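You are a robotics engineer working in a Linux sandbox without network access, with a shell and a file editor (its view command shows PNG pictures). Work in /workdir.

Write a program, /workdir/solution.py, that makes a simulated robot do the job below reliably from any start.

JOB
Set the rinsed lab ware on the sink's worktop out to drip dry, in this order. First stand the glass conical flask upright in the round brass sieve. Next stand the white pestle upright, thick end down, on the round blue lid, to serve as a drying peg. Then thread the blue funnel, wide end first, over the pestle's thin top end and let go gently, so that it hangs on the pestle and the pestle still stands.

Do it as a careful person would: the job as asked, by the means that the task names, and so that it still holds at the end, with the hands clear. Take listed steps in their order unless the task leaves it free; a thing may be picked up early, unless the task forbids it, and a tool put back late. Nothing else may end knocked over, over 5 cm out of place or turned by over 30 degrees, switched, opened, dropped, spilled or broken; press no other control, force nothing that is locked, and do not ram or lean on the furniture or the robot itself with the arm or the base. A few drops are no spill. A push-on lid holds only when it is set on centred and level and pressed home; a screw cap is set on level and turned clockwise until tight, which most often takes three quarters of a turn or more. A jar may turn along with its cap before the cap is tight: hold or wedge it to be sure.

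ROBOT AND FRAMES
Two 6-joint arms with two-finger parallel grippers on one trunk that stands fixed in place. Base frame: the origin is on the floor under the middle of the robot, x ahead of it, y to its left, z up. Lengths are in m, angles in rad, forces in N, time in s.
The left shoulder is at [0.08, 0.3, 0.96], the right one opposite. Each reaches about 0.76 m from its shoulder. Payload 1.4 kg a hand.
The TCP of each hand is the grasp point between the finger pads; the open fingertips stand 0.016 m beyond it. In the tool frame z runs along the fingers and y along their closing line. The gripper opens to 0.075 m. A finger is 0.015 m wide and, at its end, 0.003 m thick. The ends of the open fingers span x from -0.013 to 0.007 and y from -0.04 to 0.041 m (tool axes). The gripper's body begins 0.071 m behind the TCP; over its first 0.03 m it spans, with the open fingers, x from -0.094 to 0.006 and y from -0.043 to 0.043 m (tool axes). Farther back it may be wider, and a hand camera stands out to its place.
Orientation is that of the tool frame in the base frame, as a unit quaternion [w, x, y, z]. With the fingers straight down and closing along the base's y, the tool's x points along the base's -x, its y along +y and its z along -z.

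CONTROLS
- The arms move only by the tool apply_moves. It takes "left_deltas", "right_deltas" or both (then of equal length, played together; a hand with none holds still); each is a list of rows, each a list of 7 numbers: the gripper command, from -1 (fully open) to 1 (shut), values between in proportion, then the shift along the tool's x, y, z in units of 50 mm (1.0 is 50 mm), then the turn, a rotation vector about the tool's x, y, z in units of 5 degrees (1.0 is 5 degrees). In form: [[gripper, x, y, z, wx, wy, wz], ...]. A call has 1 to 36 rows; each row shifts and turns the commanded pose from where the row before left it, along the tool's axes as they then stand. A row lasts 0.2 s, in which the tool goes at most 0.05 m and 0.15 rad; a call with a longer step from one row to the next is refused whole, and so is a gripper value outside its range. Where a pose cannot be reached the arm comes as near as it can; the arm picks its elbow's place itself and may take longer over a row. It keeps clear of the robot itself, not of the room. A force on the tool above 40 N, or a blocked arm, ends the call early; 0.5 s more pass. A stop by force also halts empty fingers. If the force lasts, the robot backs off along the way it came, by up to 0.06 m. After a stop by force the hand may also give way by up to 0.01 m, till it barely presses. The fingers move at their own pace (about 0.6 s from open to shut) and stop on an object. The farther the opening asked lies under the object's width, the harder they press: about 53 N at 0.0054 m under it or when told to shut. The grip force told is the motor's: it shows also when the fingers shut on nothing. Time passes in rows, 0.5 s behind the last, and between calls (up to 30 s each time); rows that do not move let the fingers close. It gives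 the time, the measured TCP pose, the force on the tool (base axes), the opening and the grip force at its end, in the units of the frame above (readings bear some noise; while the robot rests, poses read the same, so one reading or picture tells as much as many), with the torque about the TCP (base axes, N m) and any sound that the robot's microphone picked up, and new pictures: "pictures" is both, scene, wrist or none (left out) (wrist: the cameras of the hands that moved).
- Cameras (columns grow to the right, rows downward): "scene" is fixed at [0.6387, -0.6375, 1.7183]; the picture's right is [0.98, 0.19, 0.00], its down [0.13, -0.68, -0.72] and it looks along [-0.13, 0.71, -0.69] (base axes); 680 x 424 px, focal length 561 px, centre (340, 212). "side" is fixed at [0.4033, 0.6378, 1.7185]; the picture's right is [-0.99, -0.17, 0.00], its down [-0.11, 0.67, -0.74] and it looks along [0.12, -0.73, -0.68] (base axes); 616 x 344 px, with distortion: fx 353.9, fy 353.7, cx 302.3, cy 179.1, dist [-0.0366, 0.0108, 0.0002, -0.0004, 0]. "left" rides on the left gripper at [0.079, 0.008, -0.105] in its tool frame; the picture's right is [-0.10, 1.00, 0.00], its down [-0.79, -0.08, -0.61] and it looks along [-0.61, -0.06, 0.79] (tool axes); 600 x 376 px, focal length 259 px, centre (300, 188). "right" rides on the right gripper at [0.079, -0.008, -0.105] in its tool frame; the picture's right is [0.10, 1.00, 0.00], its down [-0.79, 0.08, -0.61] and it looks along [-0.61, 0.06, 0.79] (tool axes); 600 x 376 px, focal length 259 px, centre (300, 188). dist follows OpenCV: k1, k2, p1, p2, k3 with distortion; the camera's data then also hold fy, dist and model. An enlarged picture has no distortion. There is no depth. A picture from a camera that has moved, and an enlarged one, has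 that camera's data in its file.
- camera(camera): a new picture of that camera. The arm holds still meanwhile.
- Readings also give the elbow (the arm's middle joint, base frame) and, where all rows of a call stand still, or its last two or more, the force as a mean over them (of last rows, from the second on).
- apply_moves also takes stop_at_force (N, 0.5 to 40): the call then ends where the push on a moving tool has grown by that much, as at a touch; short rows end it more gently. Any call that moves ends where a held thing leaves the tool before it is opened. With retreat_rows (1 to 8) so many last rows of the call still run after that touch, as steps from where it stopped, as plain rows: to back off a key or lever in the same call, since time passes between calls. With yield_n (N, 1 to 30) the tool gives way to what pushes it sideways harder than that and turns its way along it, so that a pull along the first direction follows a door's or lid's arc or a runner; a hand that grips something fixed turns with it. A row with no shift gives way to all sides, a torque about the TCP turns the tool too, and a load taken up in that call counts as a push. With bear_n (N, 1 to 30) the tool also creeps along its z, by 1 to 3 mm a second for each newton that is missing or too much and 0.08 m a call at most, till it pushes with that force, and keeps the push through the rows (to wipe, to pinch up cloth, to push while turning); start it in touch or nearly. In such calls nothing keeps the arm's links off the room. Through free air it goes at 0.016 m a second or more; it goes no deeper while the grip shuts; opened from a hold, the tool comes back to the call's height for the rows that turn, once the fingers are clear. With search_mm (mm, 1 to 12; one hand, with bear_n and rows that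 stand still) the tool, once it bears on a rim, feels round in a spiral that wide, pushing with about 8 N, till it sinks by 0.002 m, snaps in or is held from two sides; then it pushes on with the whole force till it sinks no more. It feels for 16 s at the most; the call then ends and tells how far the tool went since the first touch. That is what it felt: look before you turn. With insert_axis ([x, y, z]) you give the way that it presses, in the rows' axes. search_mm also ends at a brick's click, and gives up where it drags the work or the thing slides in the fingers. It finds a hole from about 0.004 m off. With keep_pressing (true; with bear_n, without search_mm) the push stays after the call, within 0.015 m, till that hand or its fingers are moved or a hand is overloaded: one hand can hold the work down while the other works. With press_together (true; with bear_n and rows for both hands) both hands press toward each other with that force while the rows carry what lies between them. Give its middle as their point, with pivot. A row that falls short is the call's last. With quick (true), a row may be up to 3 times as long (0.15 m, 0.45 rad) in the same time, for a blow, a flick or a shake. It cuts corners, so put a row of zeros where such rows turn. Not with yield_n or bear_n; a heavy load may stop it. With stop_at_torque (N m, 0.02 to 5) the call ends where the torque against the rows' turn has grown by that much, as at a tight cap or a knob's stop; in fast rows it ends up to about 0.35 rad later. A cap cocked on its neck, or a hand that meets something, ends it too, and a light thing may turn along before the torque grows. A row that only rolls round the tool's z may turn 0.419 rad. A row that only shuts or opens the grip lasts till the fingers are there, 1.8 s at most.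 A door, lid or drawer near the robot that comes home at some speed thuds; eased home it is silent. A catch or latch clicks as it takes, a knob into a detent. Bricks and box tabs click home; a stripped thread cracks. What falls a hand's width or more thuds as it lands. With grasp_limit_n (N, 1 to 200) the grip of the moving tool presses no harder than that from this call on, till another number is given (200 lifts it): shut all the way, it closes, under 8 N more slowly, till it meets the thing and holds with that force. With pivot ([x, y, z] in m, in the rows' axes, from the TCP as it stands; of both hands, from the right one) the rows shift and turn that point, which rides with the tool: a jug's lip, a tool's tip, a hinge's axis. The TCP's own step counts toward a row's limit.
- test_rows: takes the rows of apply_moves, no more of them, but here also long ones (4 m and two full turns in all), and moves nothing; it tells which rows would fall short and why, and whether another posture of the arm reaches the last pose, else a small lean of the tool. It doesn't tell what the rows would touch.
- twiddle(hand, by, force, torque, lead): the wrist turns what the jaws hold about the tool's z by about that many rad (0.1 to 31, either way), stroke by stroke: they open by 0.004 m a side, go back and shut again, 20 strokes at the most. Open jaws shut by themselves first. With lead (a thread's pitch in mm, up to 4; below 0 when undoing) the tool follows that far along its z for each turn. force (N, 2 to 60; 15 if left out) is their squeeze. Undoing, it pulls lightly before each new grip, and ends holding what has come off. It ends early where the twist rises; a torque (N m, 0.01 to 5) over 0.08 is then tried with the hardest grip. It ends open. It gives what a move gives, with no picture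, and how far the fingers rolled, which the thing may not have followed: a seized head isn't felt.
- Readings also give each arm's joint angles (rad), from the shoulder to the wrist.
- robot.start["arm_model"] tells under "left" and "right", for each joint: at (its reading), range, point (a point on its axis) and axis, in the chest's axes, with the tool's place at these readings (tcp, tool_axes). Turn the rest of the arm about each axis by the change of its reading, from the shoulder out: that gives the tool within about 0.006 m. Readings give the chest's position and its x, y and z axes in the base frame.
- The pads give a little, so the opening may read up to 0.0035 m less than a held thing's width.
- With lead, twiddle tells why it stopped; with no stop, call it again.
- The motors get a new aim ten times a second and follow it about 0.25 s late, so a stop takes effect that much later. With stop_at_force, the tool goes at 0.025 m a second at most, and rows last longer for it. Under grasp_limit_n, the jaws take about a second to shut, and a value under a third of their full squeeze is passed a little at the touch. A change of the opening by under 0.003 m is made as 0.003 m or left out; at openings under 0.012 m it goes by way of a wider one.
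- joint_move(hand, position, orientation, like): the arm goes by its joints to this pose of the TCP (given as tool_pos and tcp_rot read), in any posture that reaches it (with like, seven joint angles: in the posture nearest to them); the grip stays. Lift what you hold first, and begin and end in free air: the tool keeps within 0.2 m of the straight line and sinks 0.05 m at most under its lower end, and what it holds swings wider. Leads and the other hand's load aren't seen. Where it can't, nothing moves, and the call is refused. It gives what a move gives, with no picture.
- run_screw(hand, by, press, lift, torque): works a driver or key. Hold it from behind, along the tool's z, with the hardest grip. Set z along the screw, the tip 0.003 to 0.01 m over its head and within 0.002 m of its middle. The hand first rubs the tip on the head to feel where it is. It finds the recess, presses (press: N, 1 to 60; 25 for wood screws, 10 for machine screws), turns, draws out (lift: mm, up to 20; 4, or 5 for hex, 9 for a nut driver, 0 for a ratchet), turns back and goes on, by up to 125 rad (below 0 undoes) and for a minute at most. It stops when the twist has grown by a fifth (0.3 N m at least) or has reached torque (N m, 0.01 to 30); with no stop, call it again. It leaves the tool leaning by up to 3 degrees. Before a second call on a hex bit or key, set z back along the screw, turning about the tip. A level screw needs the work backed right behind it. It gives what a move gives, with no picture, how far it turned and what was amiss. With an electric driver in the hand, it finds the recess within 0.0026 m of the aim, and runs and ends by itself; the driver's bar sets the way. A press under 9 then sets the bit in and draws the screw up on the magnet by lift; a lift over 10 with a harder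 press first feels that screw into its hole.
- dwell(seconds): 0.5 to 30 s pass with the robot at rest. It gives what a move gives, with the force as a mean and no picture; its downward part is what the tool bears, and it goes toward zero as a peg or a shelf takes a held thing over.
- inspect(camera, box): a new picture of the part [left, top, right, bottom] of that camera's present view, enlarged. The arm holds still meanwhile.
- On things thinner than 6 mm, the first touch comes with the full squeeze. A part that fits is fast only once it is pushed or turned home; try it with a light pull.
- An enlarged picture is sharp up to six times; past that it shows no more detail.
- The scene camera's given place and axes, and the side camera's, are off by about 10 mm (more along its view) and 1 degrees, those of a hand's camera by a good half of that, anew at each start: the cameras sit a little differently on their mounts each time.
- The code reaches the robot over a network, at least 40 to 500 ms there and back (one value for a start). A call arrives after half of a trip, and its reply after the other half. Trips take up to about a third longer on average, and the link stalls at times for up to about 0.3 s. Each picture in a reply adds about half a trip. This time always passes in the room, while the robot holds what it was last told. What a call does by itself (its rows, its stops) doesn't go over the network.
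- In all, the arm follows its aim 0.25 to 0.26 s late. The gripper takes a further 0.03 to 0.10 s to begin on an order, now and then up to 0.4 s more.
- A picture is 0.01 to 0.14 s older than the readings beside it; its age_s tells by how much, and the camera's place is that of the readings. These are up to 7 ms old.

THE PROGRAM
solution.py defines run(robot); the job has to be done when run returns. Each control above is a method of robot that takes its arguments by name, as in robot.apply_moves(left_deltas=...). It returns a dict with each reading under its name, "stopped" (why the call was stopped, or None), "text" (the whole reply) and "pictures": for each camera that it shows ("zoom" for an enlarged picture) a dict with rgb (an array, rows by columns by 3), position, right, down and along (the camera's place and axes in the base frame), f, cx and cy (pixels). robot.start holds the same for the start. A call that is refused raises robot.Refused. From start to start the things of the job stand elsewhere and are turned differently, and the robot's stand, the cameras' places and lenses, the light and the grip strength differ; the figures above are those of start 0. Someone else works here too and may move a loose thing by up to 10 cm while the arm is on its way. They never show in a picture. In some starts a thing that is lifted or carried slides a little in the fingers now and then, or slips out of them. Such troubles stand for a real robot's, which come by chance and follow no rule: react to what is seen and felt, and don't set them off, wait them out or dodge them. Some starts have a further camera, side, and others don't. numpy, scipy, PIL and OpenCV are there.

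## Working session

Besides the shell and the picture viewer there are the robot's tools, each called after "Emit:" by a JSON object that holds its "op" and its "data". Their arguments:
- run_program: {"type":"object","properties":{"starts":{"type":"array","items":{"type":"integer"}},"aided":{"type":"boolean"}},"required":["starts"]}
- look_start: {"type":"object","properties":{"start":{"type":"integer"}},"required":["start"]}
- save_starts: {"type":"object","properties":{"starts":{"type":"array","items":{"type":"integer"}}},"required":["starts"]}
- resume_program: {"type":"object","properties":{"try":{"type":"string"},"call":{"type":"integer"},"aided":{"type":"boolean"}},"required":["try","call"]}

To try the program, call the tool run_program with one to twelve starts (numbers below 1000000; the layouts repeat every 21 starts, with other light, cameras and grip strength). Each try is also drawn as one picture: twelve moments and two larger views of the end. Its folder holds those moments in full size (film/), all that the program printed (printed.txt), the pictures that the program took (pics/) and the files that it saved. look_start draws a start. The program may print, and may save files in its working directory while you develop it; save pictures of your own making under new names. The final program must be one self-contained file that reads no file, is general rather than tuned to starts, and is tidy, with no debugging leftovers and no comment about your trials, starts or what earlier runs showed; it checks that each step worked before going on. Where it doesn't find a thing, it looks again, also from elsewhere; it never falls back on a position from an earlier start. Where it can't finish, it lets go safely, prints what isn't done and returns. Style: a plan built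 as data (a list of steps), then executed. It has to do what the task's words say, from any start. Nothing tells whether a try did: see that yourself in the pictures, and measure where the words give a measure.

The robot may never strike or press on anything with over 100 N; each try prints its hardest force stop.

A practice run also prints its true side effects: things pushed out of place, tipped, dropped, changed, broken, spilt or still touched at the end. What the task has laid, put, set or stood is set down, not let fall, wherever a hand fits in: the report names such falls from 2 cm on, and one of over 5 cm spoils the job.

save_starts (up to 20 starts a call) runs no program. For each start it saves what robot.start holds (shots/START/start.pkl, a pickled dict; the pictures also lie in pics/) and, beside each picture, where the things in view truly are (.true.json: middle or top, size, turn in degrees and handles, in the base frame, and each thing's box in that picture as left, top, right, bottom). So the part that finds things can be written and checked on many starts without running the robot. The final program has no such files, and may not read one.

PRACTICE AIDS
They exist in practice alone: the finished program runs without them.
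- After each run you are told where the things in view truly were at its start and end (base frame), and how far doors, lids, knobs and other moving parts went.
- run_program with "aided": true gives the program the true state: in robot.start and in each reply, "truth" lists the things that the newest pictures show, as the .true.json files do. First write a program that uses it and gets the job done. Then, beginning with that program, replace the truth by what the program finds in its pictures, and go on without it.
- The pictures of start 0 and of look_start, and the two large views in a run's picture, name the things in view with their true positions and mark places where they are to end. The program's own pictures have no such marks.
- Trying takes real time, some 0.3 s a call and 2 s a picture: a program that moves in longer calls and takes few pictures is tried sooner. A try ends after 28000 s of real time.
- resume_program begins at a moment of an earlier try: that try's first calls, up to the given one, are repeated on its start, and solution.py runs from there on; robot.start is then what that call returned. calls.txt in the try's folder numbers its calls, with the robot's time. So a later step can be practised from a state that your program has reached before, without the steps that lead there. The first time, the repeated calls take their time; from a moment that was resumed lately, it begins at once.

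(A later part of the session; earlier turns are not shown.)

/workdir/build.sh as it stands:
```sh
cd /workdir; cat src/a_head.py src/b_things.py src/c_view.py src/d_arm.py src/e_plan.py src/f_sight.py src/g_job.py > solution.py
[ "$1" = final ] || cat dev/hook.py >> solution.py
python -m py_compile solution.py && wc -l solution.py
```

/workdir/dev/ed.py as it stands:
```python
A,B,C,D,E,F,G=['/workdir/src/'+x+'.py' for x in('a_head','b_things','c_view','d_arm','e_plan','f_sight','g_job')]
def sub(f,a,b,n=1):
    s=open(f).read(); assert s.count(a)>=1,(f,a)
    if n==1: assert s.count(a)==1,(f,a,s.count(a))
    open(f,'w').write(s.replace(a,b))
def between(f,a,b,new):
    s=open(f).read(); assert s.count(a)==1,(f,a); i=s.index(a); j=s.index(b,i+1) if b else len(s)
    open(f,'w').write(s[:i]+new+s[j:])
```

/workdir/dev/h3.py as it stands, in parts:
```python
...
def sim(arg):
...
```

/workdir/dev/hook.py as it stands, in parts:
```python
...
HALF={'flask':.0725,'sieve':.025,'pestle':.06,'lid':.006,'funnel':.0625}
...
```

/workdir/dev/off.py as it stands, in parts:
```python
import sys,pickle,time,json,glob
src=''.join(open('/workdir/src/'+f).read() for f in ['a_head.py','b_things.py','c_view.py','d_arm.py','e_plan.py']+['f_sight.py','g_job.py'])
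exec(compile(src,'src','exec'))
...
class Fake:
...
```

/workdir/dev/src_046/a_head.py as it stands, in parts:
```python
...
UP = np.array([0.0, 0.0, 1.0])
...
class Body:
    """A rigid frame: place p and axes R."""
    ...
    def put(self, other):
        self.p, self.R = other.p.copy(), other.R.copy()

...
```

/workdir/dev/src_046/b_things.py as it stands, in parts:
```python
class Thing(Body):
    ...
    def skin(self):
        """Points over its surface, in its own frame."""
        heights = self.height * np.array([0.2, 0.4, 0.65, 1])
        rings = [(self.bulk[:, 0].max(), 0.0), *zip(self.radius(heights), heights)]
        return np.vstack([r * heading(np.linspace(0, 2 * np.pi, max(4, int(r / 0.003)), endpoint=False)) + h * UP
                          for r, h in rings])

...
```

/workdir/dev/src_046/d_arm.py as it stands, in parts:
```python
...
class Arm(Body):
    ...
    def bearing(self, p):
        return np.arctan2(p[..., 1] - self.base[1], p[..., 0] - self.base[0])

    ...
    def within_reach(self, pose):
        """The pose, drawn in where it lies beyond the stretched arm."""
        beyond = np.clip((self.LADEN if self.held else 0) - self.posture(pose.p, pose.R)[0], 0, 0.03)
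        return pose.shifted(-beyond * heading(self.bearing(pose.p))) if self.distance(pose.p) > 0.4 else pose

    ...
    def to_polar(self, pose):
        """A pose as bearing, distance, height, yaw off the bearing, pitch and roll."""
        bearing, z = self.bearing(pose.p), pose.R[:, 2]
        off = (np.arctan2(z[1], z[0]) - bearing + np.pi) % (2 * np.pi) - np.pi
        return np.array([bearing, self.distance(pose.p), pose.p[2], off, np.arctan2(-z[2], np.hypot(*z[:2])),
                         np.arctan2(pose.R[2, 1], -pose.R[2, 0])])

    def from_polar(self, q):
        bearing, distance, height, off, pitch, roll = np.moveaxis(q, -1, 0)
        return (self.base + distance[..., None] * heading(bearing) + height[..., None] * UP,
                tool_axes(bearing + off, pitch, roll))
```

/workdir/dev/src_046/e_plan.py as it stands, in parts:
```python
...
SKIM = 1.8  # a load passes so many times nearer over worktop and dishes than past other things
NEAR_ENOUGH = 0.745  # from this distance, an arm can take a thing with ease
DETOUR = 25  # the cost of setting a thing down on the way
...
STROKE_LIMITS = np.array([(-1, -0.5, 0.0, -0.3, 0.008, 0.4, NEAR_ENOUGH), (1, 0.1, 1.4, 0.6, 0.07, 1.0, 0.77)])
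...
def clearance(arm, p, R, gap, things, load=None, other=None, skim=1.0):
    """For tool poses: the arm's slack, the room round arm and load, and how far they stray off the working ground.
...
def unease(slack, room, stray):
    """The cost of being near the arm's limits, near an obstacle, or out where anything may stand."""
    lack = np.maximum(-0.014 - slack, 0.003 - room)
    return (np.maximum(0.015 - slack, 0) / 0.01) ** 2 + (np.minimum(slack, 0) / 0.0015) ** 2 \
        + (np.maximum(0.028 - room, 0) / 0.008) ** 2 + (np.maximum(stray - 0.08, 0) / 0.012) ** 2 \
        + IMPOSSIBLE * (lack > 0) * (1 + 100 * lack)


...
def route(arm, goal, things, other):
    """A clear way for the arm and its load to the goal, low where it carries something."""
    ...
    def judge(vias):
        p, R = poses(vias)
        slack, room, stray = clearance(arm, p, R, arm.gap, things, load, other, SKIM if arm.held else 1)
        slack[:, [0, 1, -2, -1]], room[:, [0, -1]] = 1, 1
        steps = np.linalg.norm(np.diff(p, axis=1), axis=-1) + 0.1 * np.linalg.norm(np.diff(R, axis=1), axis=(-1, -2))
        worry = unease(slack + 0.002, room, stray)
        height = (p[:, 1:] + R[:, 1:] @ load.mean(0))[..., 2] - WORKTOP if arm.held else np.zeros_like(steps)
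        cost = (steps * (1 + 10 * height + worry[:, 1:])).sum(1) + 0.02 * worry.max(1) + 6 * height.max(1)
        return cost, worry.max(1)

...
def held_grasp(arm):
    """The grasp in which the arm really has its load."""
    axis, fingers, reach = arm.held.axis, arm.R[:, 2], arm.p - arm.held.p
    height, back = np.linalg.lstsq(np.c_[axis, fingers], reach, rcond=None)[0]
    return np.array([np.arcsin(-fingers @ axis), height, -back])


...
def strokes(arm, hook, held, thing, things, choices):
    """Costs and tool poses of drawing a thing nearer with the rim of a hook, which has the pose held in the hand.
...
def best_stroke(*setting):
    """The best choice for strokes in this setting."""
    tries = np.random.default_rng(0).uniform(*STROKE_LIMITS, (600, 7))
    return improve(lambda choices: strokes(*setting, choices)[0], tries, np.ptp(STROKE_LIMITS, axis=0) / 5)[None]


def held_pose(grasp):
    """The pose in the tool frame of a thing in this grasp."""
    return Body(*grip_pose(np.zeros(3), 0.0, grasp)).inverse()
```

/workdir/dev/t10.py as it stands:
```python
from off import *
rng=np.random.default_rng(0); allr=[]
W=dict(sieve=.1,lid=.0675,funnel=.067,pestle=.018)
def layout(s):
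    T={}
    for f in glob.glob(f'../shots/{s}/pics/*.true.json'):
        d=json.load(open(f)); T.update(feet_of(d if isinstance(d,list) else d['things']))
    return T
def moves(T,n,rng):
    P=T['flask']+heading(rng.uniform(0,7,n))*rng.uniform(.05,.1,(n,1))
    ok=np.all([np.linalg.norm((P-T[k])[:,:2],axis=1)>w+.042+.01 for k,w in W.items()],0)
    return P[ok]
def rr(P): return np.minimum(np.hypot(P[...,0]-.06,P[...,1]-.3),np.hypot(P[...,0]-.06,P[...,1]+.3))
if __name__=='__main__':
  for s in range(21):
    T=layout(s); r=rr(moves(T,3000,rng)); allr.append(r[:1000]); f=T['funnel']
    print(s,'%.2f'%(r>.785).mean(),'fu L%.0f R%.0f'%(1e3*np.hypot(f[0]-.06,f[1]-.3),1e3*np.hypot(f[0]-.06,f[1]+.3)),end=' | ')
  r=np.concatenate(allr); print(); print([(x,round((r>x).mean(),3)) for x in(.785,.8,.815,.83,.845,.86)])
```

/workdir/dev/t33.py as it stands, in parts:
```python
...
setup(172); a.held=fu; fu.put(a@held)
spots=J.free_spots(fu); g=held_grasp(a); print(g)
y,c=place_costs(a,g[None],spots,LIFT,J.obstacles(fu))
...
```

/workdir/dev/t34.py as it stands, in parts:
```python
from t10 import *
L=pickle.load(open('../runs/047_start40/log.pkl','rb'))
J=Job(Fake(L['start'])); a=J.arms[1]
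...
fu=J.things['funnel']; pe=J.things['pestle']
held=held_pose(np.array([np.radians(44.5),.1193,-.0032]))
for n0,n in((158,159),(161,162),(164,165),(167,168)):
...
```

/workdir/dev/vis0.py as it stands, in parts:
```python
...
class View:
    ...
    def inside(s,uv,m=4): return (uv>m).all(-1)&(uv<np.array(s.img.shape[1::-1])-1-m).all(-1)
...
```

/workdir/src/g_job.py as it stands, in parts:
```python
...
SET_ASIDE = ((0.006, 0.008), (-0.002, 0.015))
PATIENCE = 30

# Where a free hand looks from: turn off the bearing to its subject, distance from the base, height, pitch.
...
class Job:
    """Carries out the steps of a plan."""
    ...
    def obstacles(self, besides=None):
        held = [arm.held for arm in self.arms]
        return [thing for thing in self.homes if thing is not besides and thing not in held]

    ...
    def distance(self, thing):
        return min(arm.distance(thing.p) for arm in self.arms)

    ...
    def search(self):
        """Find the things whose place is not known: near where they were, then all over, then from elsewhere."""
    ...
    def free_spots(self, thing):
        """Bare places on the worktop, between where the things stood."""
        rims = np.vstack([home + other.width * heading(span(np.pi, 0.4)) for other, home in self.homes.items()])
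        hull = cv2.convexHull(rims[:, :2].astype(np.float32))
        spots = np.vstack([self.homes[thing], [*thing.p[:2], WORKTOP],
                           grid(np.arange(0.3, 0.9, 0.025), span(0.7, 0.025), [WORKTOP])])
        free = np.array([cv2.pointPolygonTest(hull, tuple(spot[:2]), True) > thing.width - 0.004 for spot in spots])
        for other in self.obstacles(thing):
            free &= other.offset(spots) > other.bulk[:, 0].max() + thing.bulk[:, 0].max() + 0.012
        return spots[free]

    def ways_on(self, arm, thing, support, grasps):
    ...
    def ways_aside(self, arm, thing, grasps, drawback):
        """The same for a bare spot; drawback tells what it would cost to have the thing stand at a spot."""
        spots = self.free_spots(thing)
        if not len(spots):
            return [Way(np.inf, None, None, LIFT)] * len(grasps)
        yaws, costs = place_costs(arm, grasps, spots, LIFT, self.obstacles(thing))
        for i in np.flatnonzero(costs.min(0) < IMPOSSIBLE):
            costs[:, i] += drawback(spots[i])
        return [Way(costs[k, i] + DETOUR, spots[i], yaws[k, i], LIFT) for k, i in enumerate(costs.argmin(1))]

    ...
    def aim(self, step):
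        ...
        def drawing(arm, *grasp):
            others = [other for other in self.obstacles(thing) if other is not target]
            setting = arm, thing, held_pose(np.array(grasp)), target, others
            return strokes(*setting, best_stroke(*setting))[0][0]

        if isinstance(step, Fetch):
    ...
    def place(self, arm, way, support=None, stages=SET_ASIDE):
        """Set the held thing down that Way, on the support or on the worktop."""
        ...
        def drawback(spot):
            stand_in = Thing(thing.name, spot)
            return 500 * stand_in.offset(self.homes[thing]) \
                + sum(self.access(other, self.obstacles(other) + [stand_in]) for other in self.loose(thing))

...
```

```bash
cd /workdir/dev; export OMP_NUM_THREADS=1; for g in "41,.112,-.002" "43,.112,-.002" "43,.115,-.002"; do echo $g; sed "s/np.radians(44.5),.1193,-.0032/np.radians(${g%%,*}),${g#*,}/" t34.py > /tmp/t34b.py; cp /tmp/t34b.py t34b.py; python t34b.py | grep "^165 \[" | cut -d']' -f2 | tr '\n' ' '; echo; done; grep -h "PLACE funnel" ../runs/04[3-7]*/out.txt | awk '{$1="";print}' | sort | uniq | head -70; grep -h "PICK funnel" ../runs/04[3-7]*/out.txt | awk '{$1="";print}' | sort | uniq | head -70
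```

```text
41,.112,-.002
 ball 122 load 56 [-0.01   0.042  0.025  ball 118 load 46 [-0.062  0.045  0.     ball 112 load 28 [-0.072  0.028  0.     ball 107 load 12 [-0.072  0.028  0.     ball 106 load 0 [-0.072  0.028  0.     ball 107 load 8 [-0.072  0.028  0.     ball 96 load 20 [-0.072  0.028  0.     ball 90 load 22 [-0.072  0.028  0.    
43,.112,-.002
 ball 122 load 57 [-0.01   0.042  0.025  ball 118 load 42 [-0.072  0.028  0.     ball 112 load 24 [-0.072  0.028  0.     ball 107 load 8 [-0.072  0.028  0.     ball 106 load 0 [-0.072  0.028  0.     ball 107 load 10 [-0.072  0.028  0.     ball 96 load 24 [-0.072  0.028  0.     ball 90 load 26 [-0.072  0.028  0.    
43,.115,-.002
 ball 122 load 53 [-0.027  0.034  0.025  ball 118 load 39 [-0.072  0.028  0.     ball 112 load 22 [-0.072  0.028  0.     ball 107 load 4 [-0.072  0.028  0.     ball 106 load 0 [-0.072  0.028  0.     ball 107 load 14 [-0.072  0.028  0.     ball 96 load 26 [-0.072  0.028  0.     ball 90 load 30 [-0.072  0.028  0.    
 PLACE funnel None gap14.5 [ 44.5 119.3 -3.2] cost2376
 PLACE funnel None gap14.9 [ 40.5 115.9 -5.3] cost320
 PLACE funnel None gap15.0 [ 32.8 118.7 -3.4] cost47
 PLACE funnel None gap15.0 [ 39.9 115.4 -4.8] cost103
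 PLACE funnel None gap15.0 [ 42.1 118.1 -7.7] cost113
 PLACE funnel None gap15.1 [ 32.3 114.3 -2.5] cost44
 PLACE funnel None gap15.2 [ 32.3 112.1 0.5] cost44
 PLACE funnel None gap15.9 [ 33.4 106.9 -3.5] cost45
 PLACE funnel None gap16.9 [49.1 88.8 -3.5] cost25
 PLACE funnel None gap17.2 [20.5 85.9 -1.9] cost36
 PLACE funnel pestle gap15.8 [19.7 91.8 -5.5] cost0
 PLACE funnel pestle gap15.9 [19.4 92.8 -5.1] cost0
 PLACE funnel pestle gap16.2 [19.1 92.8 -5. ] cost0
 PLACE funnel pestle gap16.3 [19.7 90.1 -4.2] cost0
 PLACE funnel pestle gap16.3 [20.2 88.9 -3.5] cost0
 PLACE funnel pestle gap16.5 [19.6 89.3 -3.3] cost0
 PLACE funnel pestle gap16.5 [20.1 89.1 -2. ] cost0
 PLACE funnel pestle gap16.5 [20.1 90. -4.6] cost0
 PLACE funnel pestle gap16.5 [20.3 88.6 -2.7] cost0
 PLACE funnel pestle gap16.6 [19.8 89.7 -3.4] cost0
 PLACE funnel pestle gap16.6 [20.1 89.2 -3.4] cost0
 PLACE funnel pestle gap16.6 [20.5 87.7 -2.7] cost0
 PLACE funnel pestle gap16.7 [19.9 88. -2.7] cost0
 PLACE funnel pestle gap16.7 [19.9 88.8 -2.6] cost0
 PLACE funnel pestle gap16.7 [20.4 87.4 -1.7] cost0
 PLACE funnel pestle gap16.7 [20.5 89.2 -2.6] cost0
 PLACE funnel pestle gap16.8 [20. 89. -3.] cost0
 PLACE funnel pestle gap16.8 [20.4 87.8 -2.9] cost0
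 PLACE funnel pestle gap16.9 [20.5 85.6 -2.1] cost0
 PLACE funnel pestle gap17.2 [20.7 83.5 -0.4] cost0
 PICK funnel left r0.395 pitch20 [88. -2.] yaw0
 PICK funnel left r0.414 pitch20 [88. -2.] yaw0
 PICK funnel left r0.448 pitch20 [88. -2.] yaw0
 PICK funnel left r0.448 pitch50 [88. -2.] yaw0
 PICK funnel left r0.449 pitch20 [88. -2.] yaw0
 PICK funnel left r0.455 pitch20 [88. -2.] yaw0
 PICK funnel right r0.395 pitch20 [88. -2.] yaw0
 PICK funnel right r0.428 pitch20 [88. -2.] yaw0
 PICK funnel right r0.431 pitch20 [88. -2.] yaw0
 PICK funnel right r0.433 pitch20 [88. -2.] yaw0
 PICK funnel right r0.434 pitch20 [88. -2.] yaw0
 PICK funnel right r0.538 pitch41 [112. -2.] yaw0
 PICK funnel right r0.562 pitch20 [88. -2.] yaw0
 PICK funnel right r0.568 pitch41 [112. -2.] yaw0
 PICK funnel right r0.586 pitch41 [112. -2.] yaw0
 PICK funnel right r0.592 pitch20 [88. -2.] yaw0
 PICK funnel right r0.602 pitch20 [88. -2.] yaw0
 PICK funnel right r0.615 pitch33 [112. -2.] yaw0
 PICK funnel right r0.616 pitch20 [88. -2.] yaw0
 PICK funnel right r0.617 pitch33 [112. -2.] yaw0
 PICK funnel right r0.618 pitch33 [112. -2.] yaw0
 PICK funnel right r0.619 pitch20 [88. -2.] yaw0
 PICK funnel right r0.619 pitch33 [112. -2.] yaw0
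 PICK funnel right r0.620 pitch20 [88. -2.] yaw0
 PICK funnel right r0.620 pitch33 [112. -2.] yaw0
 PICK funnel right r0.621 pitch33 [112. -2.] yaw0
 PICK funnel right r0.636 pitch20 [88. -2.] yaw0
```

```bash
cd /workdir/dev; export OMP_NUM_THREADS=1; cat > t35.py <<'E'
from t10 import *
L=pickle.load(open('../runs/047_start40/log.pkl','rb'))
J=Job(Fake(L['start'])); a=J.arms[1]
rows={r[0]:r for r in L['rows']}
def setup(n):
    r=rows[n]; a.read=Body(r[2],r[3]); a.put(Body(r[4],r[5]))
    return r
r=setup(157)
for k,t in J.things.items():
    t.p=r[8][k][0]-HALF[k]*UP; J.homes[t]=t.p.copy(); J.sight.known.append(t)
fu=J.things['funnel']; pe=J.things['pestle']; fl=J.things['flask']
J.homes[fu]=layout(19)['funnel']
J.sight.find=lambda *a:None; J.search()
o=J.arms[0]; o.put(Body(*o.from_polar(np.array([o.bearing(fl.p),.24,1.15,0,.95,0])))); o.read=Body(o.p,o.R)
for g in ((41,.112,-.002),(42.5,.112,-.002),(42.5,.114,-.003)):
    a.held=fu; held=held_pose(np.array([np.radians(g[0]),*g[1:]])); fu.put(a@held); a.gap=.015
    S=a,fu,held,fl,J.obstacles(fl); ch=best_stroke(*S); c,p,R=strokes(*S,ch); goal=a.within_reach(Body(p[0,0],R[0,0]))
    way=route(a,goal,J.obstacles(),o); load=held.place(fu.skin())
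    P=np.array([q.p for q in way]); RR=np.array([q.R for q in way])
    sl,room,st=clearance(a,P,RR,a.gap,J.obstacles(),load,o)
    print(g,'goal',a.to_polar(goal)*[57,1e3,1e3,57,57,57]); print(np.round(room*1e3)); print(np.round(sl*1e3)); print(np.round(np.linalg.norm(np.diff(P,axis=0),axis=1)*1e3))
E
python t35.py
```

```text
(41, 0.112, -0.002) goal [  16.889  742.652 1137.489   20.065  -17.848  -12.652]
[36. 36. 37. 37. 38. 38. 38. 39. 39. 40. 40. 40. 40. 38. 37. 35. 34. 33. 33. 33. 33. 34. 39. 34. 28. 34. 45. 46. 39. 22.  4.  8. 26. 26. 25. 22. 20. 17. 14. 12. 10.  8.  6.  6.]
[ 12.  13.  14.  16.  17.  18.  19.  20.  21.  22.  23.  36.  48.  61.  73.  85.  97. 109. 120. 131. 142. 153. 145. 138. 129. 120. 110.  99.  88.  76.  63.  49.  35.  32.  29.  26.  23.  21.  18.
  15.  12.   9.   6.   3.]
[ 2.  2.  2.  2.  2.  2.  2.  2.  2.  2.  3.  3.  3.  3.  3.  3.  3.  3.  3.  3.  3. 16. 16. 16. 16. 16. 16. 16. 16. 16. 16. 16.  4.  4.  4.  4.  4.  4.  4.  4.  4.  4.  4.]
(42.5, 0.112, -0.002) goal [  17.18   744.862 1134.957   19.165  -17.848  -15.138]
[39. 45. 48. 42. 38. 32. 27. 26. 31. 42. 56. 64. 68. 75. 79. 72. 62. 51. 40. 32. 24. 24. 21. 20. 21. 21. 23. 25. 30. 35. 40. 45. 50. 48. 42. 38. 34. 29. 25. 22. 19. 16. 14. 13.]
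[15. 19. 23. 27. 31. 35. 38. 41. 45. 47. 50. 51. 52. 53. 53. 53. 53. 52. 51. 49. 47. 44. 42. 39. 36. 33. 30. 27. 23. 20. 17. 13.  9.  9.  9.  8.  8.  7.  7.  6.  6.  5.  4.  4.]
[9. 9. 9. 9. 9. 9. 9. 9. 9. 9. 7. 7. 7. 7. 7. 7. 7. 7. 7. 7. 7. 5. 5. 5. 5. 5. 5. 5. 5. 5. 5. 5. 5. 5. 5. 5. 5. 5. 5. 5. 5. 5. 5.]
(42.5, 0.114, -0.003) goal [  16.805  739.377 1133.36    25.454  -17.408  -19.906]
[34. 35. 36. 37. 38. 38. 39. 41. 41. 42. 44. 47. 48. 32. 22. 29. 48. 62. 62. 44. 28. 26. 23. 20. 21. 20. 21. 24. 28. 26. 24. 23. 23. 23. 20. 18. 16. 14. 15. 13. 12. 11. 10. 10.]
[13. 15. 17. 19. 21. 23. 25. 26. 28. 30. 32. 41. 50. 58. 65. 71. 76. 80. 81. 81. 78. 72. 67. 62. 56. 51. 45. 40. 34. 29. 23. 18. 12. 11. 11. 10.  9.  8.  8.  7.  6.  5.  4.  4.]
[ 2.  2.  2.  2.  2.  2.  2.  2.  2.  2. 13. 13. 13. 13. 13. 13. 13. 13. 13. 13. 13.  7.  7.  7.  7.  7.  7.  7.  7.  7.  7.  7.  3.  3.  3.  3.  3.  3.  3.  3.  3.  3.  3.]
```

```bash
cd /workdir/dev; export OMP_NUM_THREADS=1; cp -r ../src src_047; cat > /tmp/e.py <<'E'
import sys; sys.path.insert(0,'/workdir/dev')
from ed import *
sub(E,"        worry = unease(slack + 0.002, room, stray)\n","        worry = unease(slack + 0.002, room, stray) + (np.maximum(NEAR_MISS - room, 0) / 0.002) ** 2\n")
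sub(E,"NEAR_ENOUGH = 0.745","NEAR_MISS = 0.02  # a way that leaves less room than this is dear\nNEAR_ENOUGH = 0.745")
sub(G,'''"""Bare places on the worktop, between where the things stood."""''','''"""Bare places on the worktop, between where the things stood, and the cost of standing out beyond that."""''')
sub(G,'''        free = np.array([cv2.pointPolygonTest(hull, tuple(spot[:2]), True) > thing.width - 0.004 for spot in spots])
''','''        inside = np.array([cv2.pointPolygonTest(hull, tuple(spot[:2]), True) for spot in spots])
        free = inside > min(thing.width - 0.004, 0.025)
''')
sub(G,"        return spots[free]\n","        return spots[free], (np.maximum(thing.width - inside[free], 0) / 0.005) ** 2\n")
sub(G,"        spots = self.free_spots(thing)\n","        spots, overhang = self.free_spots(thing)\n")
sub(G,"            costs[:, i] += drawback(spots[i])\n","            costs[:, i] += overhang[i] + drawback(spots[i])\n")
sub(G,'''            return strokes(*setting, best_stroke(*setting))[0][0]
''','''            back, = self.ways_aside(arm, thing, np.array([grasp]) + GRASP_DRIFT, lambda spot: 0)
            return strokes(*setting, best_stroke(*setting))[0][0] + min(back.cost - DETOUR, 15)
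''')
sub(G,"PATIENCE = 30\n","GRASP_DRIFT = 0.06, 0.006, 0  # how far a grasp may change while the thing is used as a hook\nPATIENCE = 30\n")
E
python /tmp/e.py; python t35.py; sed -i 's/spots=J.free_spots(fu)/spots,oh=J.free_spots(fu)/' t33.py; python t33.py | sed -n 10,40p
```

```text
(41, 0.112, -0.002) goal [  16.889  742.652 1137.489   20.065  -17.848  -12.652]
[43. 50. 50. 45. 40. 34. 30. 33. 39. 51. 59. 64. 68. 70. 73. 75. 76. 76. 75. 73. 70. 68. 57. 48. 40. 32. 25. 20. 18. 19. 23. 30. 40. 41. 41. 43. 44. 40. 33. 26. 20. 15. 10.  6.]
[14. 16. 19. 21. 23. 25. 27. 28. 30. 31. 32. 39. 45. 52. 57. 63. 68. 73. 77. 81. 85. 87. 81. 75. 68. 62. 55. 48. 41. 34. 26. 19. 12. 11. 10. 10.  9.  8.  8.  7.  6.  5.  4.  3.]
[10. 10. 10. 10. 10. 10. 10. 10. 10. 10.  1.  1.  1.  1.  1.  1.  1.  1.  1.  1.  1.  9.  9.  9.  9.  9.  9.  9.  9.  9.  9.  9.  7.  7.  7.  7.  7.  7.  7.  7.  7.  7.  7.]
(42.5, 0.112, -0.002) goal [  17.18   744.862 1134.957   19.165  -17.848  -15.138]
[38. 42. 47. 42. 36. 30. 26. 22. 24. 31. 42. 50. 56. 63. 70. 74. 74. 74. 69. 64. 58. 52. 44. 36. 30. 24. 21. 20. 20. 22. 28. 34. 44. 42. 43. 44. 48. 49. 42. 34. 27. 20. 16. 13.]
[15. 20. 24. 28. 32. 35. 39. 42. 44. 47. 49. 53. 57. 60. 63. 65. 68. 70. 71. 73. 73. 74. 68. 63. 58. 52. 46. 41. 35. 29. 23. 17. 11. 10. 10.  9.  8.  8.  7.  7.  6.  5.  4.  4.]
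[8. 8. 8. 8. 8. 8. 8. 8. 8. 8. 4. 4. 4. 4. 4. 4. 4. 4. 4. 4. 4. 8. 8. 8. 8. 8. 8. 8. 8. 8. 8. 8. 9. 9. 9. 9. 9. 9. 9. 9. 9. 9. 9.]
(42.5, 0.114, -0.003) goal [  16.805  739.377 1133.36    25.454  -17.408  -19.906]
[36. 42. 46. 40. 34. 28. 24. 26. 34. 48. 61. 66. 69. 66. 65. 60. 57. 55. 49. 44. 40. 36. 30. 27. 21. 20. 21. 23. 24. 28. 33. 39. 47. 42. 38. 35. 31. 28. 24. 20. 19. 15. 14. 10.]
[15. 18. 22. 26. 29. 32. 35. 38. 41. 44. 46. 51. 55. 58. 62. 65. 68. 70. 72. 73. 74. 74. 68. 62. 56. 49. 43. 36. 29. 22. 14.  7. -1. -0.  0.  1.  1.  1.  2.  2.  3.  3.  3.  4.]
[10. 10. 10. 10. 10. 10. 10. 10. 10. 10.  5.  5.  5.  5.  5.  5.  5.  5.  5.  5.  5.  9.  9.  9.  9.  9.  9.  9.  9.  9.  9.  9.  3.  3.  3.  3.  3.  3.  3.  3.  3.  3.  3.]
[ 0.777  0.119 -0.003]
[ 0.671 -0.226  0.91 ] 0.615 3683
[ 0.625 -0.2    0.91 ] 0.574 3
[ 0.65  -0.225  0.91 ] 0.595 1526
[ 0.65 -0.2   0.91] 0.598 1912
[ 0.65  -0.175  0.91 ] 0.603 2413
[ 0.675 -0.25   0.91 ] 0.617 3837
[ 0.675 -0.225  0.91 ] 0.620 4153
[ 0.675 -0.2    0.91 ] 0.623 4590
[ 0.675 -0.175  0.91 ] 0.628 5155
[ 0.7   -0.225  0.91 ] 0.644 7226
[0.6417, -0.2017, 0.91] 36 0.0389157914781017 0.025668379422843945
[0.6417, -0.2017, 0.91] 39 0.026494182486699824 0.013157790817723614
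[0.6417, -0.2017, 0.91] 41 0.018148969988964314 0.004771163434448611
[0.6417, -0.2017, 0.91] 43 0.00976695788136539 -0.003638748248505075
[0.6417, -0.2017, 0.91] 44.5 0.0034634018805963507 -0.009954752294993985
[ 0.671 -0.226  0.91 ] 36 0.017100755309356286 0.004420965882735439
[ 0.671 -0.226  0.91 ] 39 0.004742827368342639 -0.008037400624751334
[ 0.671 -0.226  0.91 ] 41 -0.003570513397419761 -0.01640003373891674
[ 0.671 -0.226  0.91 ] 43 -0.011928816601326164 -0.024794247246025747
[ 0.671 -0.226  0.91 ] 44.5 -0.018219775428544693 -0.031103725053936437
```

```bash
cd /workdir/dev; export OMP_NUM_THREADS=1; time timeout 560 python h3.py 'range(21)' 0 1 -v
```

```text
0 None 160 {'fl': 66, 'pe': 29, 'fu': 146} [] set() 0 4
1 None 204 {'fl': 66, 'pe': 27, 'fu': 146} [] set() 0 3
2 None 108 {'fl': 66, 'pe': 40, 'fu': 146} [] set() 0 5
3 None 168 {'fl': 66, 'pe': 27, 'fu': 145} [] set() 0 3
4 None 100 {'fl': 66, 'pe': 34, 'fu': 146} ['aside fl'] set() 0 19
5 None 150 {'fl': 66, 'pe': 51, 'fu': 145} [] set() 0 4
6 None 103 {'fl': 65, 'pe': 38, 'fu': 146} [] set() 0 5
7 None 173 {'fl': 65, 'pe': 27, 'fu': 144} [] set() 0 4
8 None 154 {'fl': 66, 'pe': 34, 'fu': 147} [] set() 0 4
9 None 106 {'fl': 66, 'pe': 27, 'fu': 146} ['aside fl'] set() 0 34
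10 None 141 {'fl': 66, 'pe': 28, 'fu': 145} [] set() 0 3
11 None 130 {'fl': 66, 'pe': 28, 'fu': 147} [] set() 0 3
12 None 28 {'fl': 66, 'pe': 42, 'fu': 146} ['aside fl'] set() 0 42
13 None 102 {'fl': 66, 'pe': 27, 'fu': 146} [] set() 0 5
14 None 137 {'fl': 66, 'pe': 38, 'fu': 146} [] set() 0 5
15 None 104 {'fl': 65, 'pe': 27, 'fu': 146} [] set() 0 3
16 None 195 {'fl': 65, 'pe': 27, 'fu': 146} [] set() 0 3
17 None 95 {'fl': 66, 'pe': 41, 'fu': 142} [] set() 0 4
18 None 106 {'fl': 66, 'pe': 28, 'fu': 146} [] set() 0 4
19 None 118 {'fl': 66, 'pe': 28, 'fu': 146} [] set() 0 3
20 None 197 {'fl': 66, 'pe': 34, 'fu': 146} [] set() 0 4
21 bottle<0: 0 <25: 0 failed 0 time 7.809523809523809
fl [65. 66. 66. 66.]
pe [27. 28. 41. 51.]
fu [142. 146. 146. 147.]
real	1m31.192s
user	2m47.302s
sys	0m8.583s
```

```bash
cd /workdir/dev; export OMP_NUM_THREADS=1; time timeout 570 python h3.py 'range(21)' far 1 -v
```

```text
0 ('flask', [0.825, 0.072]) 85 {'fu': 191, 'fl': 66, 'pe': 29} ['HOOK', 'HOOK', 'HOOK', 'HOOK', 'HOOK', 'HOOK', 'HOOK', 'aside fu'] set() 0 26
1 ('flask', [0.845, 0.007]) 120 {'fu': 210, 'fl': 66, 'pe': 27} ['HOOK', 'aside fu'] set() 0 17
2 ('flask', [0.792, 0.003]) 68 {'fu': 173, 'fl': 66, 'pe': 40} ['HOOK', 'aside fu'] set() 0 21
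3 ('flask', [0.84, 0.065]) 89 {'fu': 227, 'fl': 66, 'pe': 27} ['HOOK', 'aside fu'] set() 0 14
4 ('flask', [0.844, -0.208]) 54 {'fu': 188, 'fl': 130, 'pe': 34} ['HOOK', 'aside fu'] set() 0 25
5 ('flask', [0.815, 0.051]) 121 {'fu': 213, 'fl': 131, 'pe': 51} ['HOOK', 'aside fu', 'aside fl'] set() 0 22
6 ('flask', [0.831, -0.1]) 103 {'fu': 183, 'fl': 66, 'pe': 39} ['HOOK', 'aside fu'] set() 0 19
9 ('flask', [0.845, -0.111]) 106 {'fu': 196, 'fl': 66, 'pe': 27} ['HOOK', 'aside fu', 'aside fl'] set() 0 48
10 ('flask', [0.839, 0.164]) 141 {'fu': 168, 'fl': 66, 'pe': 28} ['HOOK', 'aside fu'] set() 0 20
11 ('flask', [0.794, 0.012]) 130 {'fu': 193, 'fl': 66, 'pe': 28} ['HOOK', 'aside fu'] set() 0 14
12 ('flask', [0.905, -0.202]) -18 {'fu': 217, 'fl': 66, 'pe': 42} ['HOOK', 'HOOK', 'aside fu'] set() 0 63
13 ('flask', [0.844, 0.225]) 102 {'fu': 166, 'fl': 66, 'pe': 27} ['HOOK', 'aside fu'] set() 0 18
16 ('flask', [0.789, 0.003]) 186 {'fu': 177, 'fl': 66, 'pe': 27} ['HOOK', 'aside fu'] set() 0 16
17 ('flask', [0.848, -0.195]) 95 {'fu': 168, 'fl': 66, 'pe': 41} ['HOOK', 'aside fu'] set() 0 18
18 ('flask', [0.842, 0.203]) 106 {'fu': 156, 'fl': 66, 'pe': 28} ['HOOK', 'aside fu'] set() 0 19
19 ('flask', [0.838, 0.068]) 108 {'fu': 215, 'fl': 66, 'pe': 28} ['HOOK', 'aside fu'] set() 0 12
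20 ('flask', [0.863, 0.151]) 197 {'fu': 198, 'fl': 66, 'pe': 34} ['HOOK', 'aside fu'] set() 0 20
17 bottle<0: 1 <25: 1 failed 0 time 23.058823529411764
fl [ 66.   66.   91.6 131. ]
pe [27.  28.  41.4 51. ]
fu [156.  191.  215.8 227. ]
real	3m29.258s
user	6m13.929s
sys	0m19.488s
```

```bash
cd /workdir/dev; export OMP_NUM_THREADS=1; sed -i "s#open('/workdir/src/'+f)#open(__import__('os').environ.get('SRC','/workdir/src')+'/'+f)#" off.py; cat > t36.py <<'E'
from h3 import *
import t10,off
if __name__=='__main__':
    S=off.strokes
    def st(arm,hook,held,thing,things,ch):
        c,p,R=S(arm,hook,held,thing,things,ch)
        if arm.held and len(ch)==1: print('stroke',arm.name,'r%.0f cost%.0f'%(1e3*arm.distance(thing.p),c[0]),np.clip(ch[0],*STROKE_LIMITS)*[1,57,57,57,1e3,57,1e3],'shift',(p[0,-1]-p[0,0])*1e3,held_grasp(arm)*[57,1e3,1e3],file=sys.stderr)
        return c,p,R
    off.strokes=st
    for j in [(0,np.array([.825,.072,.91])),(12,np.array([.905,-.202,.91]))]: print(*sim(j))
E
SRC=/workdir/dev/src_046 python t36.py; python t36.py
```

```text
0 ('flask', [0.825, 0.072]) 85 {'fu': 184, 'fl': 66, 'pe': 29} ['HOOK', 'HOOK', 'HOOK', 'HOOK', 'HOOK', 'HOOK', 'HOOK', 'HOOK', 'aside fu'] set() 0 22
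12 ('flask', [0.905, -0.202]) -18 {'fu': 217, 'fl': 65, 'pe': 42} ['HOOK', 'HOOK', 'HOOK', 'aside fu', 'aside fl'] set() 0 73
0 ('flask', [0.825, 0.072]) 85 {'fu': 184, 'fl': 66, 'pe': 29} ['HOOK', 'HOOK', 'HOOK', 'HOOK', 'HOOK', 'HOOK', 'HOOK', 'HOOK', 'aside fu'] set() 0 28
12 ('flask', [0.905, -0.202]) -18 {'fu': 217, 'fl': 66, 'pe': 42} ['HOOK', 'HOOK', 'HOOK', 'aside fu', 'aside fl'] set() 0 75stroke left r798 cost14 [  0.367 -26.437   7.018  -3.347  27.482  29.751 748.866] shift [-0.428 77.811  0.   ] [ 13.928 112.      2.   ]
stroke left r798 cost13 [  0.02  -24.816   0.     -5.767  26.916  26.571 745.   ] shift [ 5.741 90.177  0.   ] [ 13.928 112.      2.   ]
stroke left r798 cost13 [  0.02  -24.816   0.     -5.767  26.916  26.571 745.   ] shift [ 5.741 90.177  0.   ] [ 13.928 112.      2.   ]
stroke left r800 cost14 [  0.672 -28.5     5.506  -3.649  24.726  30.656 749.943] shift [-10.488  76.805   0.   ] [ 13.928 112.      2.   ]
stroke left r800 cost13 [  0.374 -25.703   0.     -5.68   24.328  26.667 745.   ] shift [-5.574 92.543  0.   ] [ 13.928 112.      2.   ]
stroke left r800 cost13 [  0.374 -25.703   0.     -5.68   24.328  26.667 745.   ] shift [-5.574 92.543  0.   ] [ 13.928 112.      2.   ]
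stroke left r800 cost15 [  0.485 -26.437   7.37   -3.649  29.615  30.095 747.868] shift [-20.14   78.464   0.   ] [ 13.928 112.      2.   ]
stroke left r800 cost15 [  0.39  -23.875  13.579   8.     23.671  22.8   749.829] shift [-7.23 89.94  0.  ] [ 13.928 112.      2.   ]
stroke left r800 cost15 [  0.39  -23.875  13.579   8.     23.671  22.8   749.829] shift [-7.23 89.94  0.  ] [ 13.928 112.      2.   ]
stroke left r807 cost19 [  0.007 -21.467  29.249  17.508  42.331  26.013 745.281] shift [-30.502  96.755   0.   ] [ 13.928 112.      2.   ]
stroke left r807 cost18 [  0.801 -25.409   8.638   0.108  25.054  22.8   746.893] shift [-27.496  99.718   0.   ] [ 13.928 112.      2.   ]
stroke left r807 cost18 [  0.801 -25.409   8.638   0.108  25.054  22.8   746.893] shift [-27.496  99.718   0.   ] [ 13.928 112.      2.   ]
stroke left r808 cost20 [  0.772 -25.629  11.906  -0.284  30.38   22.8   745.   ] shift [-43.132  98.772   0.   ] [ 13.928 112.      2.   ]
stroke left r808 cost19 [  0.816 -28.5    11.261  -1.511  25.493  22.8   749.656] shift [-37.619  92.962   0.   ] [ 13.928 112.      2.   ]
stroke left r808 cost19 [  0.816 -28.5    11.261  -1.511  25.493  22.8   749.656] shift [-37.619  92.962   0.   ] [ 13.928 112.      2.   ]
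stroke left r804 cost15 [  0.694 -28.5    12.507   5.18   22.878  28.103 747.457] shift [-51.714  72.519   0.   ] [ 13.928 112.      2.   ]
stroke left r804 cost16 [  0.036 -27.734  18.061   7.022  24.459  29.452 747.499] shift [-51.554  71.478   0.   ] [ 13.928 112.      2.   ]
stroke left r804 cost16 [  0.036 -27.734  18.061   7.022  24.459  29.452 747.499] shift [-51.554  71.478   0.   ] [ 13.928 112.      2.   ]
stroke left r795 cost10 [  0.265 -28.5     4.187   0.447  14.17   32.682 745.   ] shift [-50.929  58.395   0.   ] [ 13.928 112.      2.   ]
stroke left r795 cost10 [  0.472 -27.582   0.     -2.119  15.412  30.931 745.   ] shift [-49.967  59.197   0.   ] [ 13.928 112.      2.   ]
stroke left r795 cost10 [  0.472 -27.582   0.     -2.119  15.412  30.931 745.   ] shift [-49.967  59.197   0.   ] [ 13.928 112.      2.   ]
stroke left r789 cost7 [  0.1   -28.5    10.852   7.014  14.83   41.254 745.   ] shift [-49.901  36.498   0.   ] [ 13.928 112.      2.   ]
stroke left r789 cost7 [  0.258 -28.5    12.663   8.24   14.677  42.507 746.162] shift [-48.613  35.453   0.   ] [ 13.928 112.      2.   ]
stroke left r789 cost7 [  0.258 -28.5    12.663   8.24   14.677  42.507 746.162] shift [-48.613  35.453   0.   ] [ 13.928 112.      2.   ]
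stroke right r851 cost35 [ -0.631 -13.117  32.187   9.755  51.557  33.189 756.451] shift [ -58.774 -119.438    0.   ] [ 49.742 112.     -2.   ]
stroke right r851 cost34 [ -0.435  -9.708  42.373   8.781  70.     36.445 753.184] shift [ -61.443 -120.178    0.   ] [ 49.742 112.     -2.   ]
stroke right r851 cost34 [ -0.435  -9.708  42.373   8.781  70.     36.445 753.184] shift [ -61.443 -120.178    0.   ] [ 49.742 112.     -2.   ]
stroke right r809 cost9 [ -0.353  -2.558  45.442  25.166  31.693  47.14  751.239] shift [-52.229 -55.811   0.   ] [ 49.742 112.     -2.   ]
stroke right r809 cost10 [ -1.     -2.646  46.132  23.731  34.238  52.19  753.479] shift [-51.515 -52.292   0.   ] [ 49.742 112.     -2.   ]
stroke right r809 cost10 [ -1.     -2.646  46.132  23.731  34.238  52.19  753.479] shift [-51.515 -52.292   0.   ] [ 49.742 112.     -2.   ]
stroke right r786 cost3 [ -0.417  -4.483   0.791  -0.419  24.15   53.138 753.692] shift [-33.241 -25.43    0.   ] [ 49.742 112.     -2.   ]
stroke right r786 cost3 [ -0.165  -6.182   0.     -1.661  26.13   57.    753.646] shift [-34.294 -23.706   0.   ] [ 49.742 112.     -2.   ]
stroke right r786 cost3 [ -0.165  -6.182   0.     -1.661  26.13   57.    753.646] shift [-34.294 -23.706   0.   ] [ 49.742 112.     -2.   ]
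stroke left r798 cost14 [  0.367 -26.437   7.018  -3.347  27.482  29.751 748.866] shift [-0.428 77.811  0.   ] [ 13.928 112.      2.   ]
stroke left r798 cost13 [  0.02  -24.816   0.     -5.767  26.916  26.571 745.   ] shift [ 5.741 90.177  0.   ] [ 13.928 112.      2.   ]
stroke left r798 cost13 [  0.02  -24.816   0.     -5.767  26.916  26.571 745.   ] shift [ 5.741 90.177  0.   ] [ 13.928 112.      2.   ]
stroke left r800 cost14 [  0.672 -28.5     5.506  -3.649  24.726  30.656 749.943] shift [-10.488  76.805   0.   ] [ 13.928 112.      2.   ]
stroke left r800 cost13 [  0.374 -25.703   0.     -5.68   24.328  26.667 745.   ] shift [-5.574 92.543  0.   ] [ 13.928 112.      2.   ]
stroke left r800 cost13 [  0.374 -25.703   0.     -5.68   24.328  26.667 745.   ] shift [-5.574 92.543  0.   ] [ 13.928 112.      2.   ]
stroke left r800 cost15 [  0.485 -26.437   7.37   -3.649  29.615  30.095 747.868] shift [-20.14   78.464   0.   ] [ 13.928 112.      2.   ]
stroke left r800 cost15 [  0.39  -23.875  13.579   8.     23.671  22.8   749.829] shift [-7.23 89.94  0.  ] [ 13.928 112.      2.   ]
stroke left r800 cost15 [  0.39  -23.875  13.579   8.     23.671  22.8   749.829] shift [-7.23 89.94  0.  ] [ 13.928 112.      2.   ]
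stroke left r807 cost19 [  0.007 -21.467  29.249  17.508  42.331  26.013 745.281] shift [-30.502  96.755   0.   ] [ 13.928 112.      2.   ]
stroke left r807 cost18 [  0.801 -25.409   8.638   0.108  25.054  22.8   746.893] shift [-27.496  99.718   0.   ] [ 13.928 112.      2.   ]
stroke left r807 cost18 [  0.801 -25.409   8.638   0.108  25.054  22.8   746.893] shift [-27.496  99.718   0.   ] [ 13.928 112.      2.   ]
stroke left r808 cost20 [  0.772 -25.629  11.906  -0.284  30.38   22.8   745.   ] shift [-43.132  98.772   0.   ] [ 13.928 112.      2.   ]
stroke left r808 cost19 [  0.816 -28.5    11.261  -1.511  25.493  22.8   749.656] shift [-37.619  92.962   0.   ] [ 13.928 112.      2.   ]
stroke left r808 cost19 [  0.816 -28.5    11.261  -1.511  25.493  22.8   749.656] shift [-37.619  92.962   0.   ] [ 13.928 112.      2.   ]
stroke left r804 cost15 [  0.694 -28.5    12.507   5.18   22.878  28.103 747.457] shift [-51.714  72.519   0.   ] [ 13.928 112.      2.   ]
stroke left r804 cost16 [  0.036 -27.734  18.061   7.022  24.459  29.452 747.499] shift [-51.554  71.478   0.   ] [ 13.928 112.      2.   ]
stroke left r804 cost16 [  0.036 -27.734  18.061   7.022  24.459  29.452 747.499] shift [-51.554  71.478   0.   ] [ 13.928 112.      2.   ]
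stroke left r795 cost10 [  0.265 -28.5     4.187   0.447  14.17   32.682 745.   ] shift [-50.929  58.395   0.   ] [ 13.928 112.      2.   ]
stroke left r795 cost10 [  0.472 -27.582   0.     -2.119  15.412  30.931 745.   ] shift [-49.967  59.197   0.   ] [ 13.928 112.      2.   ]
stroke left r795 cost10 [  0.472 -27.582   0.     -2.119  15.412  30.931 745.   ] shift [-49.967  59.197   0.   ] [ 13.928 112.      2.   ]
stroke left r789 cost7 [  0.1   -28.5    10.852   7.014  14.83   41.254 745.   ] shift [-49.901  36.498   0.   ] [ 13.928 112.      2.   ]
stroke left r789 cost7 [  0.258 -28.5    12.663   8.24   14.677  42.507 746.162] shift [-48.613  35.453   0.   ] [ 13.928 112.      2.   ]
stroke left r789 cost7 [  0.258 -28.5    12.663   8.24   14.677  42.507 746.162] shift [-48.613  35.453   0.   ] [ 13.928 112.      2.   ]
stroke right r851 cost35 [ -0.631 -13.117  32.187   9.755  51.557  33.189 756.451] shift [ -58.774 -119.438    0.   ] [ 49.742 112.     -2.   ]
stroke right r851 cost34 [ -0.435  -9.708  42.373   8.781  70.     36.445 753.184] shift [ -61.443 -120.178    0.   ] [ 49.742 112.     -2.   ]
stroke right r851 cost34 [ -0.435  -9.708  42.373   8.781  70.     36.445 753.184] shift [ -61.443 -120.178    0.   ] [ 49.742 112.     -2.   ]
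stroke right r809 cost9 [ -0.353  -2.558  45.442  25.166  31.693  47.14  751.239] shift [-52.229 -55.811   0.   ] [ 49.742 112.     -2.   ]
stroke right r809 cost10 [ -1.     -2.646  46.132  23.731  34.238  52.19  753.479] shift [-51.515 -52.292   0.   ] [ 49.742 112.     -2.   ]
stroke right r809 cost10 [ -1.     -2.646  46.132  23.731  34.238  52.19  753.479] shift [-51.515 -52.292   0.   ] [ 49.742 112.     -2.   ]
stroke right r786 cost3 [ -0.417  -4.483   0.791  -0.419  24.15   53.138 753.692] shift [-33.241 -25.43    0.   ] [ 49.742 112.     -2.   ]
stroke right r786 cost3 [ -0.165  -6.182   0.     -1.661  26.13   57.    753.646] shift [-34.294 -23.706   0.   ] [ 49.742 112.     -2.   ]
stroke right r786 cost3 [ -0.165  -6.182   0.     -1.661  26.13   57.    753.646] shift [-34.294 -23.706   0.   ] [ 49.742 112.     -2.   ]
```

```bash
cd /workdir; awk 'length>120' src/*.py; sh build.sh
```

```text
1504 solution.py
```

Emit:
{"op": "run_program", "data": {"starts": [40,103,82,33,4,9], "aided": true}}

```text
start 40: the program ran to its end; ended at 498 s after 411 calls; force stops 0; side effects: none; picture: runs/048_start40/film.png
truly, at the start (base frame, m): conical flask middle [0.784, 0.025, 0.982], turned 75.0 degrees; test sieve middle [0.57, 0.193, 0.937], turned -97.0 degrees; porcelain pestle middle [0.777, -0.129, 0.97], turned -123.0 degrees; quicklime tub lid middle [0.573, -0.03, 0.916], turned -180.0 degrees; funnel middle [0.661, -0.227, 0.972], turned -172.0 degrees
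truly, at the end (base frame, m): conical flask middle [0.553, 0.196, 0.994], turned 83.0 degrees; test sieve middle [0.568, 0.195, 0.937], turned -98.0 degrees; porcelain pestle middle [0.575, -0.029, 0.974], turned -98.0 degrees; quicklime tub lid middle [0.573, -0.03, 0.916], turned -180.0 degrees; funnel middle [0.567, -0.035, 1.025], turned -144.0 degrees
truly, parts that move: lime remover bottle trigger turns from 0 (shut) to 20 (open) degrees: -0 at the start, -0 to -0 on the way, -0 at the end
the fingers fall short of the flask

start 103: the program ran to its end; ended at 576 s after 490 calls; force stops 0; side effects: none; picture: runs/048_start103/film.png
truly, at the start (base frame, m): conical flask middle [0.784, 0.025, 0.982], turned 75.0 degrees; test sieve middle [0.57, 0.193, 0.937], turned -97.0 degrees; porcelain pestle middle [0.777, -0.129, 0.97], turned -123.0 degrees; quicklime tub lid middle [0.573, -0.03, 0.916], turned -180.0 degrees; funnel middle [0.661, -0.227, 0.972], turned -172.0 degrees
truly, at the end (base frame, m): conical flask middle [0.557, 0.197, 0.994], turned 84.0 degrees; test sieve middle [0.57, 0.193, 0.937], turned -97.0 degrees; porcelain pestle middle [0.576, -0.028, 0.974], turned -109.0 degrees; quicklime tub lid middle [0.576, -0.028, 0.916], turned -180.0 degrees; funnel middle [0.568, -0.033, 1.026], turned -150.0 degrees
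truly, parts that move: lime remover bottle trigger turns from 0 (shut) to 20 (open) degrees: -0 at the start, -0 to -0 on the way, -0 at the end
the fingers fall short of the flask
the pestle hangs by its very top: taking it anew
the pestle has slid in the fingers

start 82: the program ran to its end; ended at 397 s after 407 calls; force stops 0; side effects: none; picture: runs/048_start82/film.png
truly, at the start (base frame, m): conical flask middle [0.784, 0.025, 0.982], turned 75.0 degrees; test sieve middle [0.57, 0.193, 0.937], turned -97.0 degrees; porcelain pestle middle [0.777, -0.129, 0.97], turned -123.0 degrees; quicklime tub lid middle [0.573, -0.03, 0.916], turned -180.0 degrees; funnel middle [0.661, -0.227, 0.972], turned -172.0 degrees
truly, at the end (base frame, m): conical flask middle [0.556, 0.195, 0.994], turned 77.0 degrees; test sieve middle [0.569, 0.193, 0.937], turned -97.0 degrees; porcelain pestle middle [0.576, -0.03, 0.974], turned -98.0 degrees; quicklime tub lid middle [0.574, -0.03, 0.916], turned 180.0 degrees; funnel middle [0.568, -0.035, 1.025], turned -151.0 degrees
truly, parts that move: lime remover bottle trigger turns from 0 (shut) to 20 (open) degrees: -0 at the start, -0 to -0 on the way, -0 at the end
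the fingers fall short of the flask

start 33: the program ran to its end; ended at 532 s after 335 calls; force stops 0; side effects: none; picture: runs/048_start33/film.png
truly, at the start (base frame, m): conical flask middle [0.828, -0.218, 0.982], turned 117.0 degrees; test sieve middle [0.76, 0.094, 0.935], turned 89.0 degrees; porcelain pestle middle [0.599, -0.257, 0.97], turned -158.0 degrees; quicklime tub lid middle [0.541, -0.05, 0.916], turned -33.0 degrees; funnel middle [0.467, -0.197, 0.972], turned 135.0 degrees
truly, at the end (base frame, m): conical flask middle [0.748, 0.1, 0.992], turned 137.0 degrees; test sieve middle [0.76, 0.094, 0.935], turned 89.0 degrees; porcelain pestle middle [0.542, -0.051, 0.974], turned -155.0 degrees; quicklime tub lid middle [0.542, -0.051, 0.916], turned -33.0 degrees; funnel middle [0.533, -0.046, 1.026], turned 150.0 degrees
truly, parts that move: lime remover bottle trigger turns from 0 (shut) to 20 (open) degrees: -0 at the start, -0 to -0 on the way, -0 at the end

start 4: the program ran to its end; ended at 443 s after 341 calls; force stops 0; side effects: none; picture: runs/048_start4/film.png
truly, at the start (base frame, m): conical flask middle [0.752, -0.21, 0.982], turned 36.0 degrees; test sieve middle [0.734, 0.115, 0.935], turned 135.0 degrees; porcelain pestle middle [0.673, -0.175, 0.97], turned -132.0 degrees; quicklime tub lid middle [0.607, -0.013, 0.916], turned 135.0 degrees; funnel middle [0.526, -0.2, 0.972], turned -163.0 degrees; lime remover bottle middle [0.748, -0.409, 1.045], turned 135.0 degrees
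truly, at the end (base frame, m): conical flask middle [0.721, 0.118, 0.992], turned 44.0 degrees; test sieve middle [0.734, 0.115, 0.935], turned 135.0 degrees; porcelain pestle middle [0.606, -0.013, 0.974], turned -135.0 degrees; quicklime tub lid middle [0.607, -0.012, 0.916], turned 135.0 degrees; funnel middle [0.597, -0.018, 1.026], turned -147.0 degrees
truly, parts that move: lime remover bottle trigger turns from 0 (shut) to 20 (open) degrees: -0 at the start, -0 to -0 on the way, -0 at the end

start 9: the program ran to its end; ended at 313 s after 334 calls; force stops 0; side effects: none; picture: runs/048_start9/film.png
truly, at the start (base frame, m): conical flask middle [0.789, -0.137, 0.982], turned -117.0 degrees; test sieve middle [0.757, 0.141, 0.935], turned -53.0 degrees; porcelain pestle middle [0.646, -0.233, 0.97], turned -64.0 degrees; quicklime tub lid middle [0.606, -0.002, 0.916], turned 135.0 degrees; funnel middle [0.464, -0.084, 0.972], turned -59.0 degrees; lime remover bottle middle [0.748, -0.398, 1.045], turned 135.0 degrees
truly, at the end (base frame, m): conical flask middle [0.743, 0.144, 0.992], turned -78.0 degrees; test sieve middle [0.757, 0.141, 0.935], turned -53.0 degrees; porcelain pestle middle [0.607, -0.001, 0.974], turned -21.0 degrees; quicklime tub lid middle [0.607, -0.002, 0.916], turned 135.0 degrees; funnel middle [0.612, -0.01, 1.026], turned -60.0 degrees
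truly, parts that move: lime remover bottle trigger turns from 0 (shut) to 20 (open) degrees: -0 at the start, -0 to -0 on the way, -0 at the end
```

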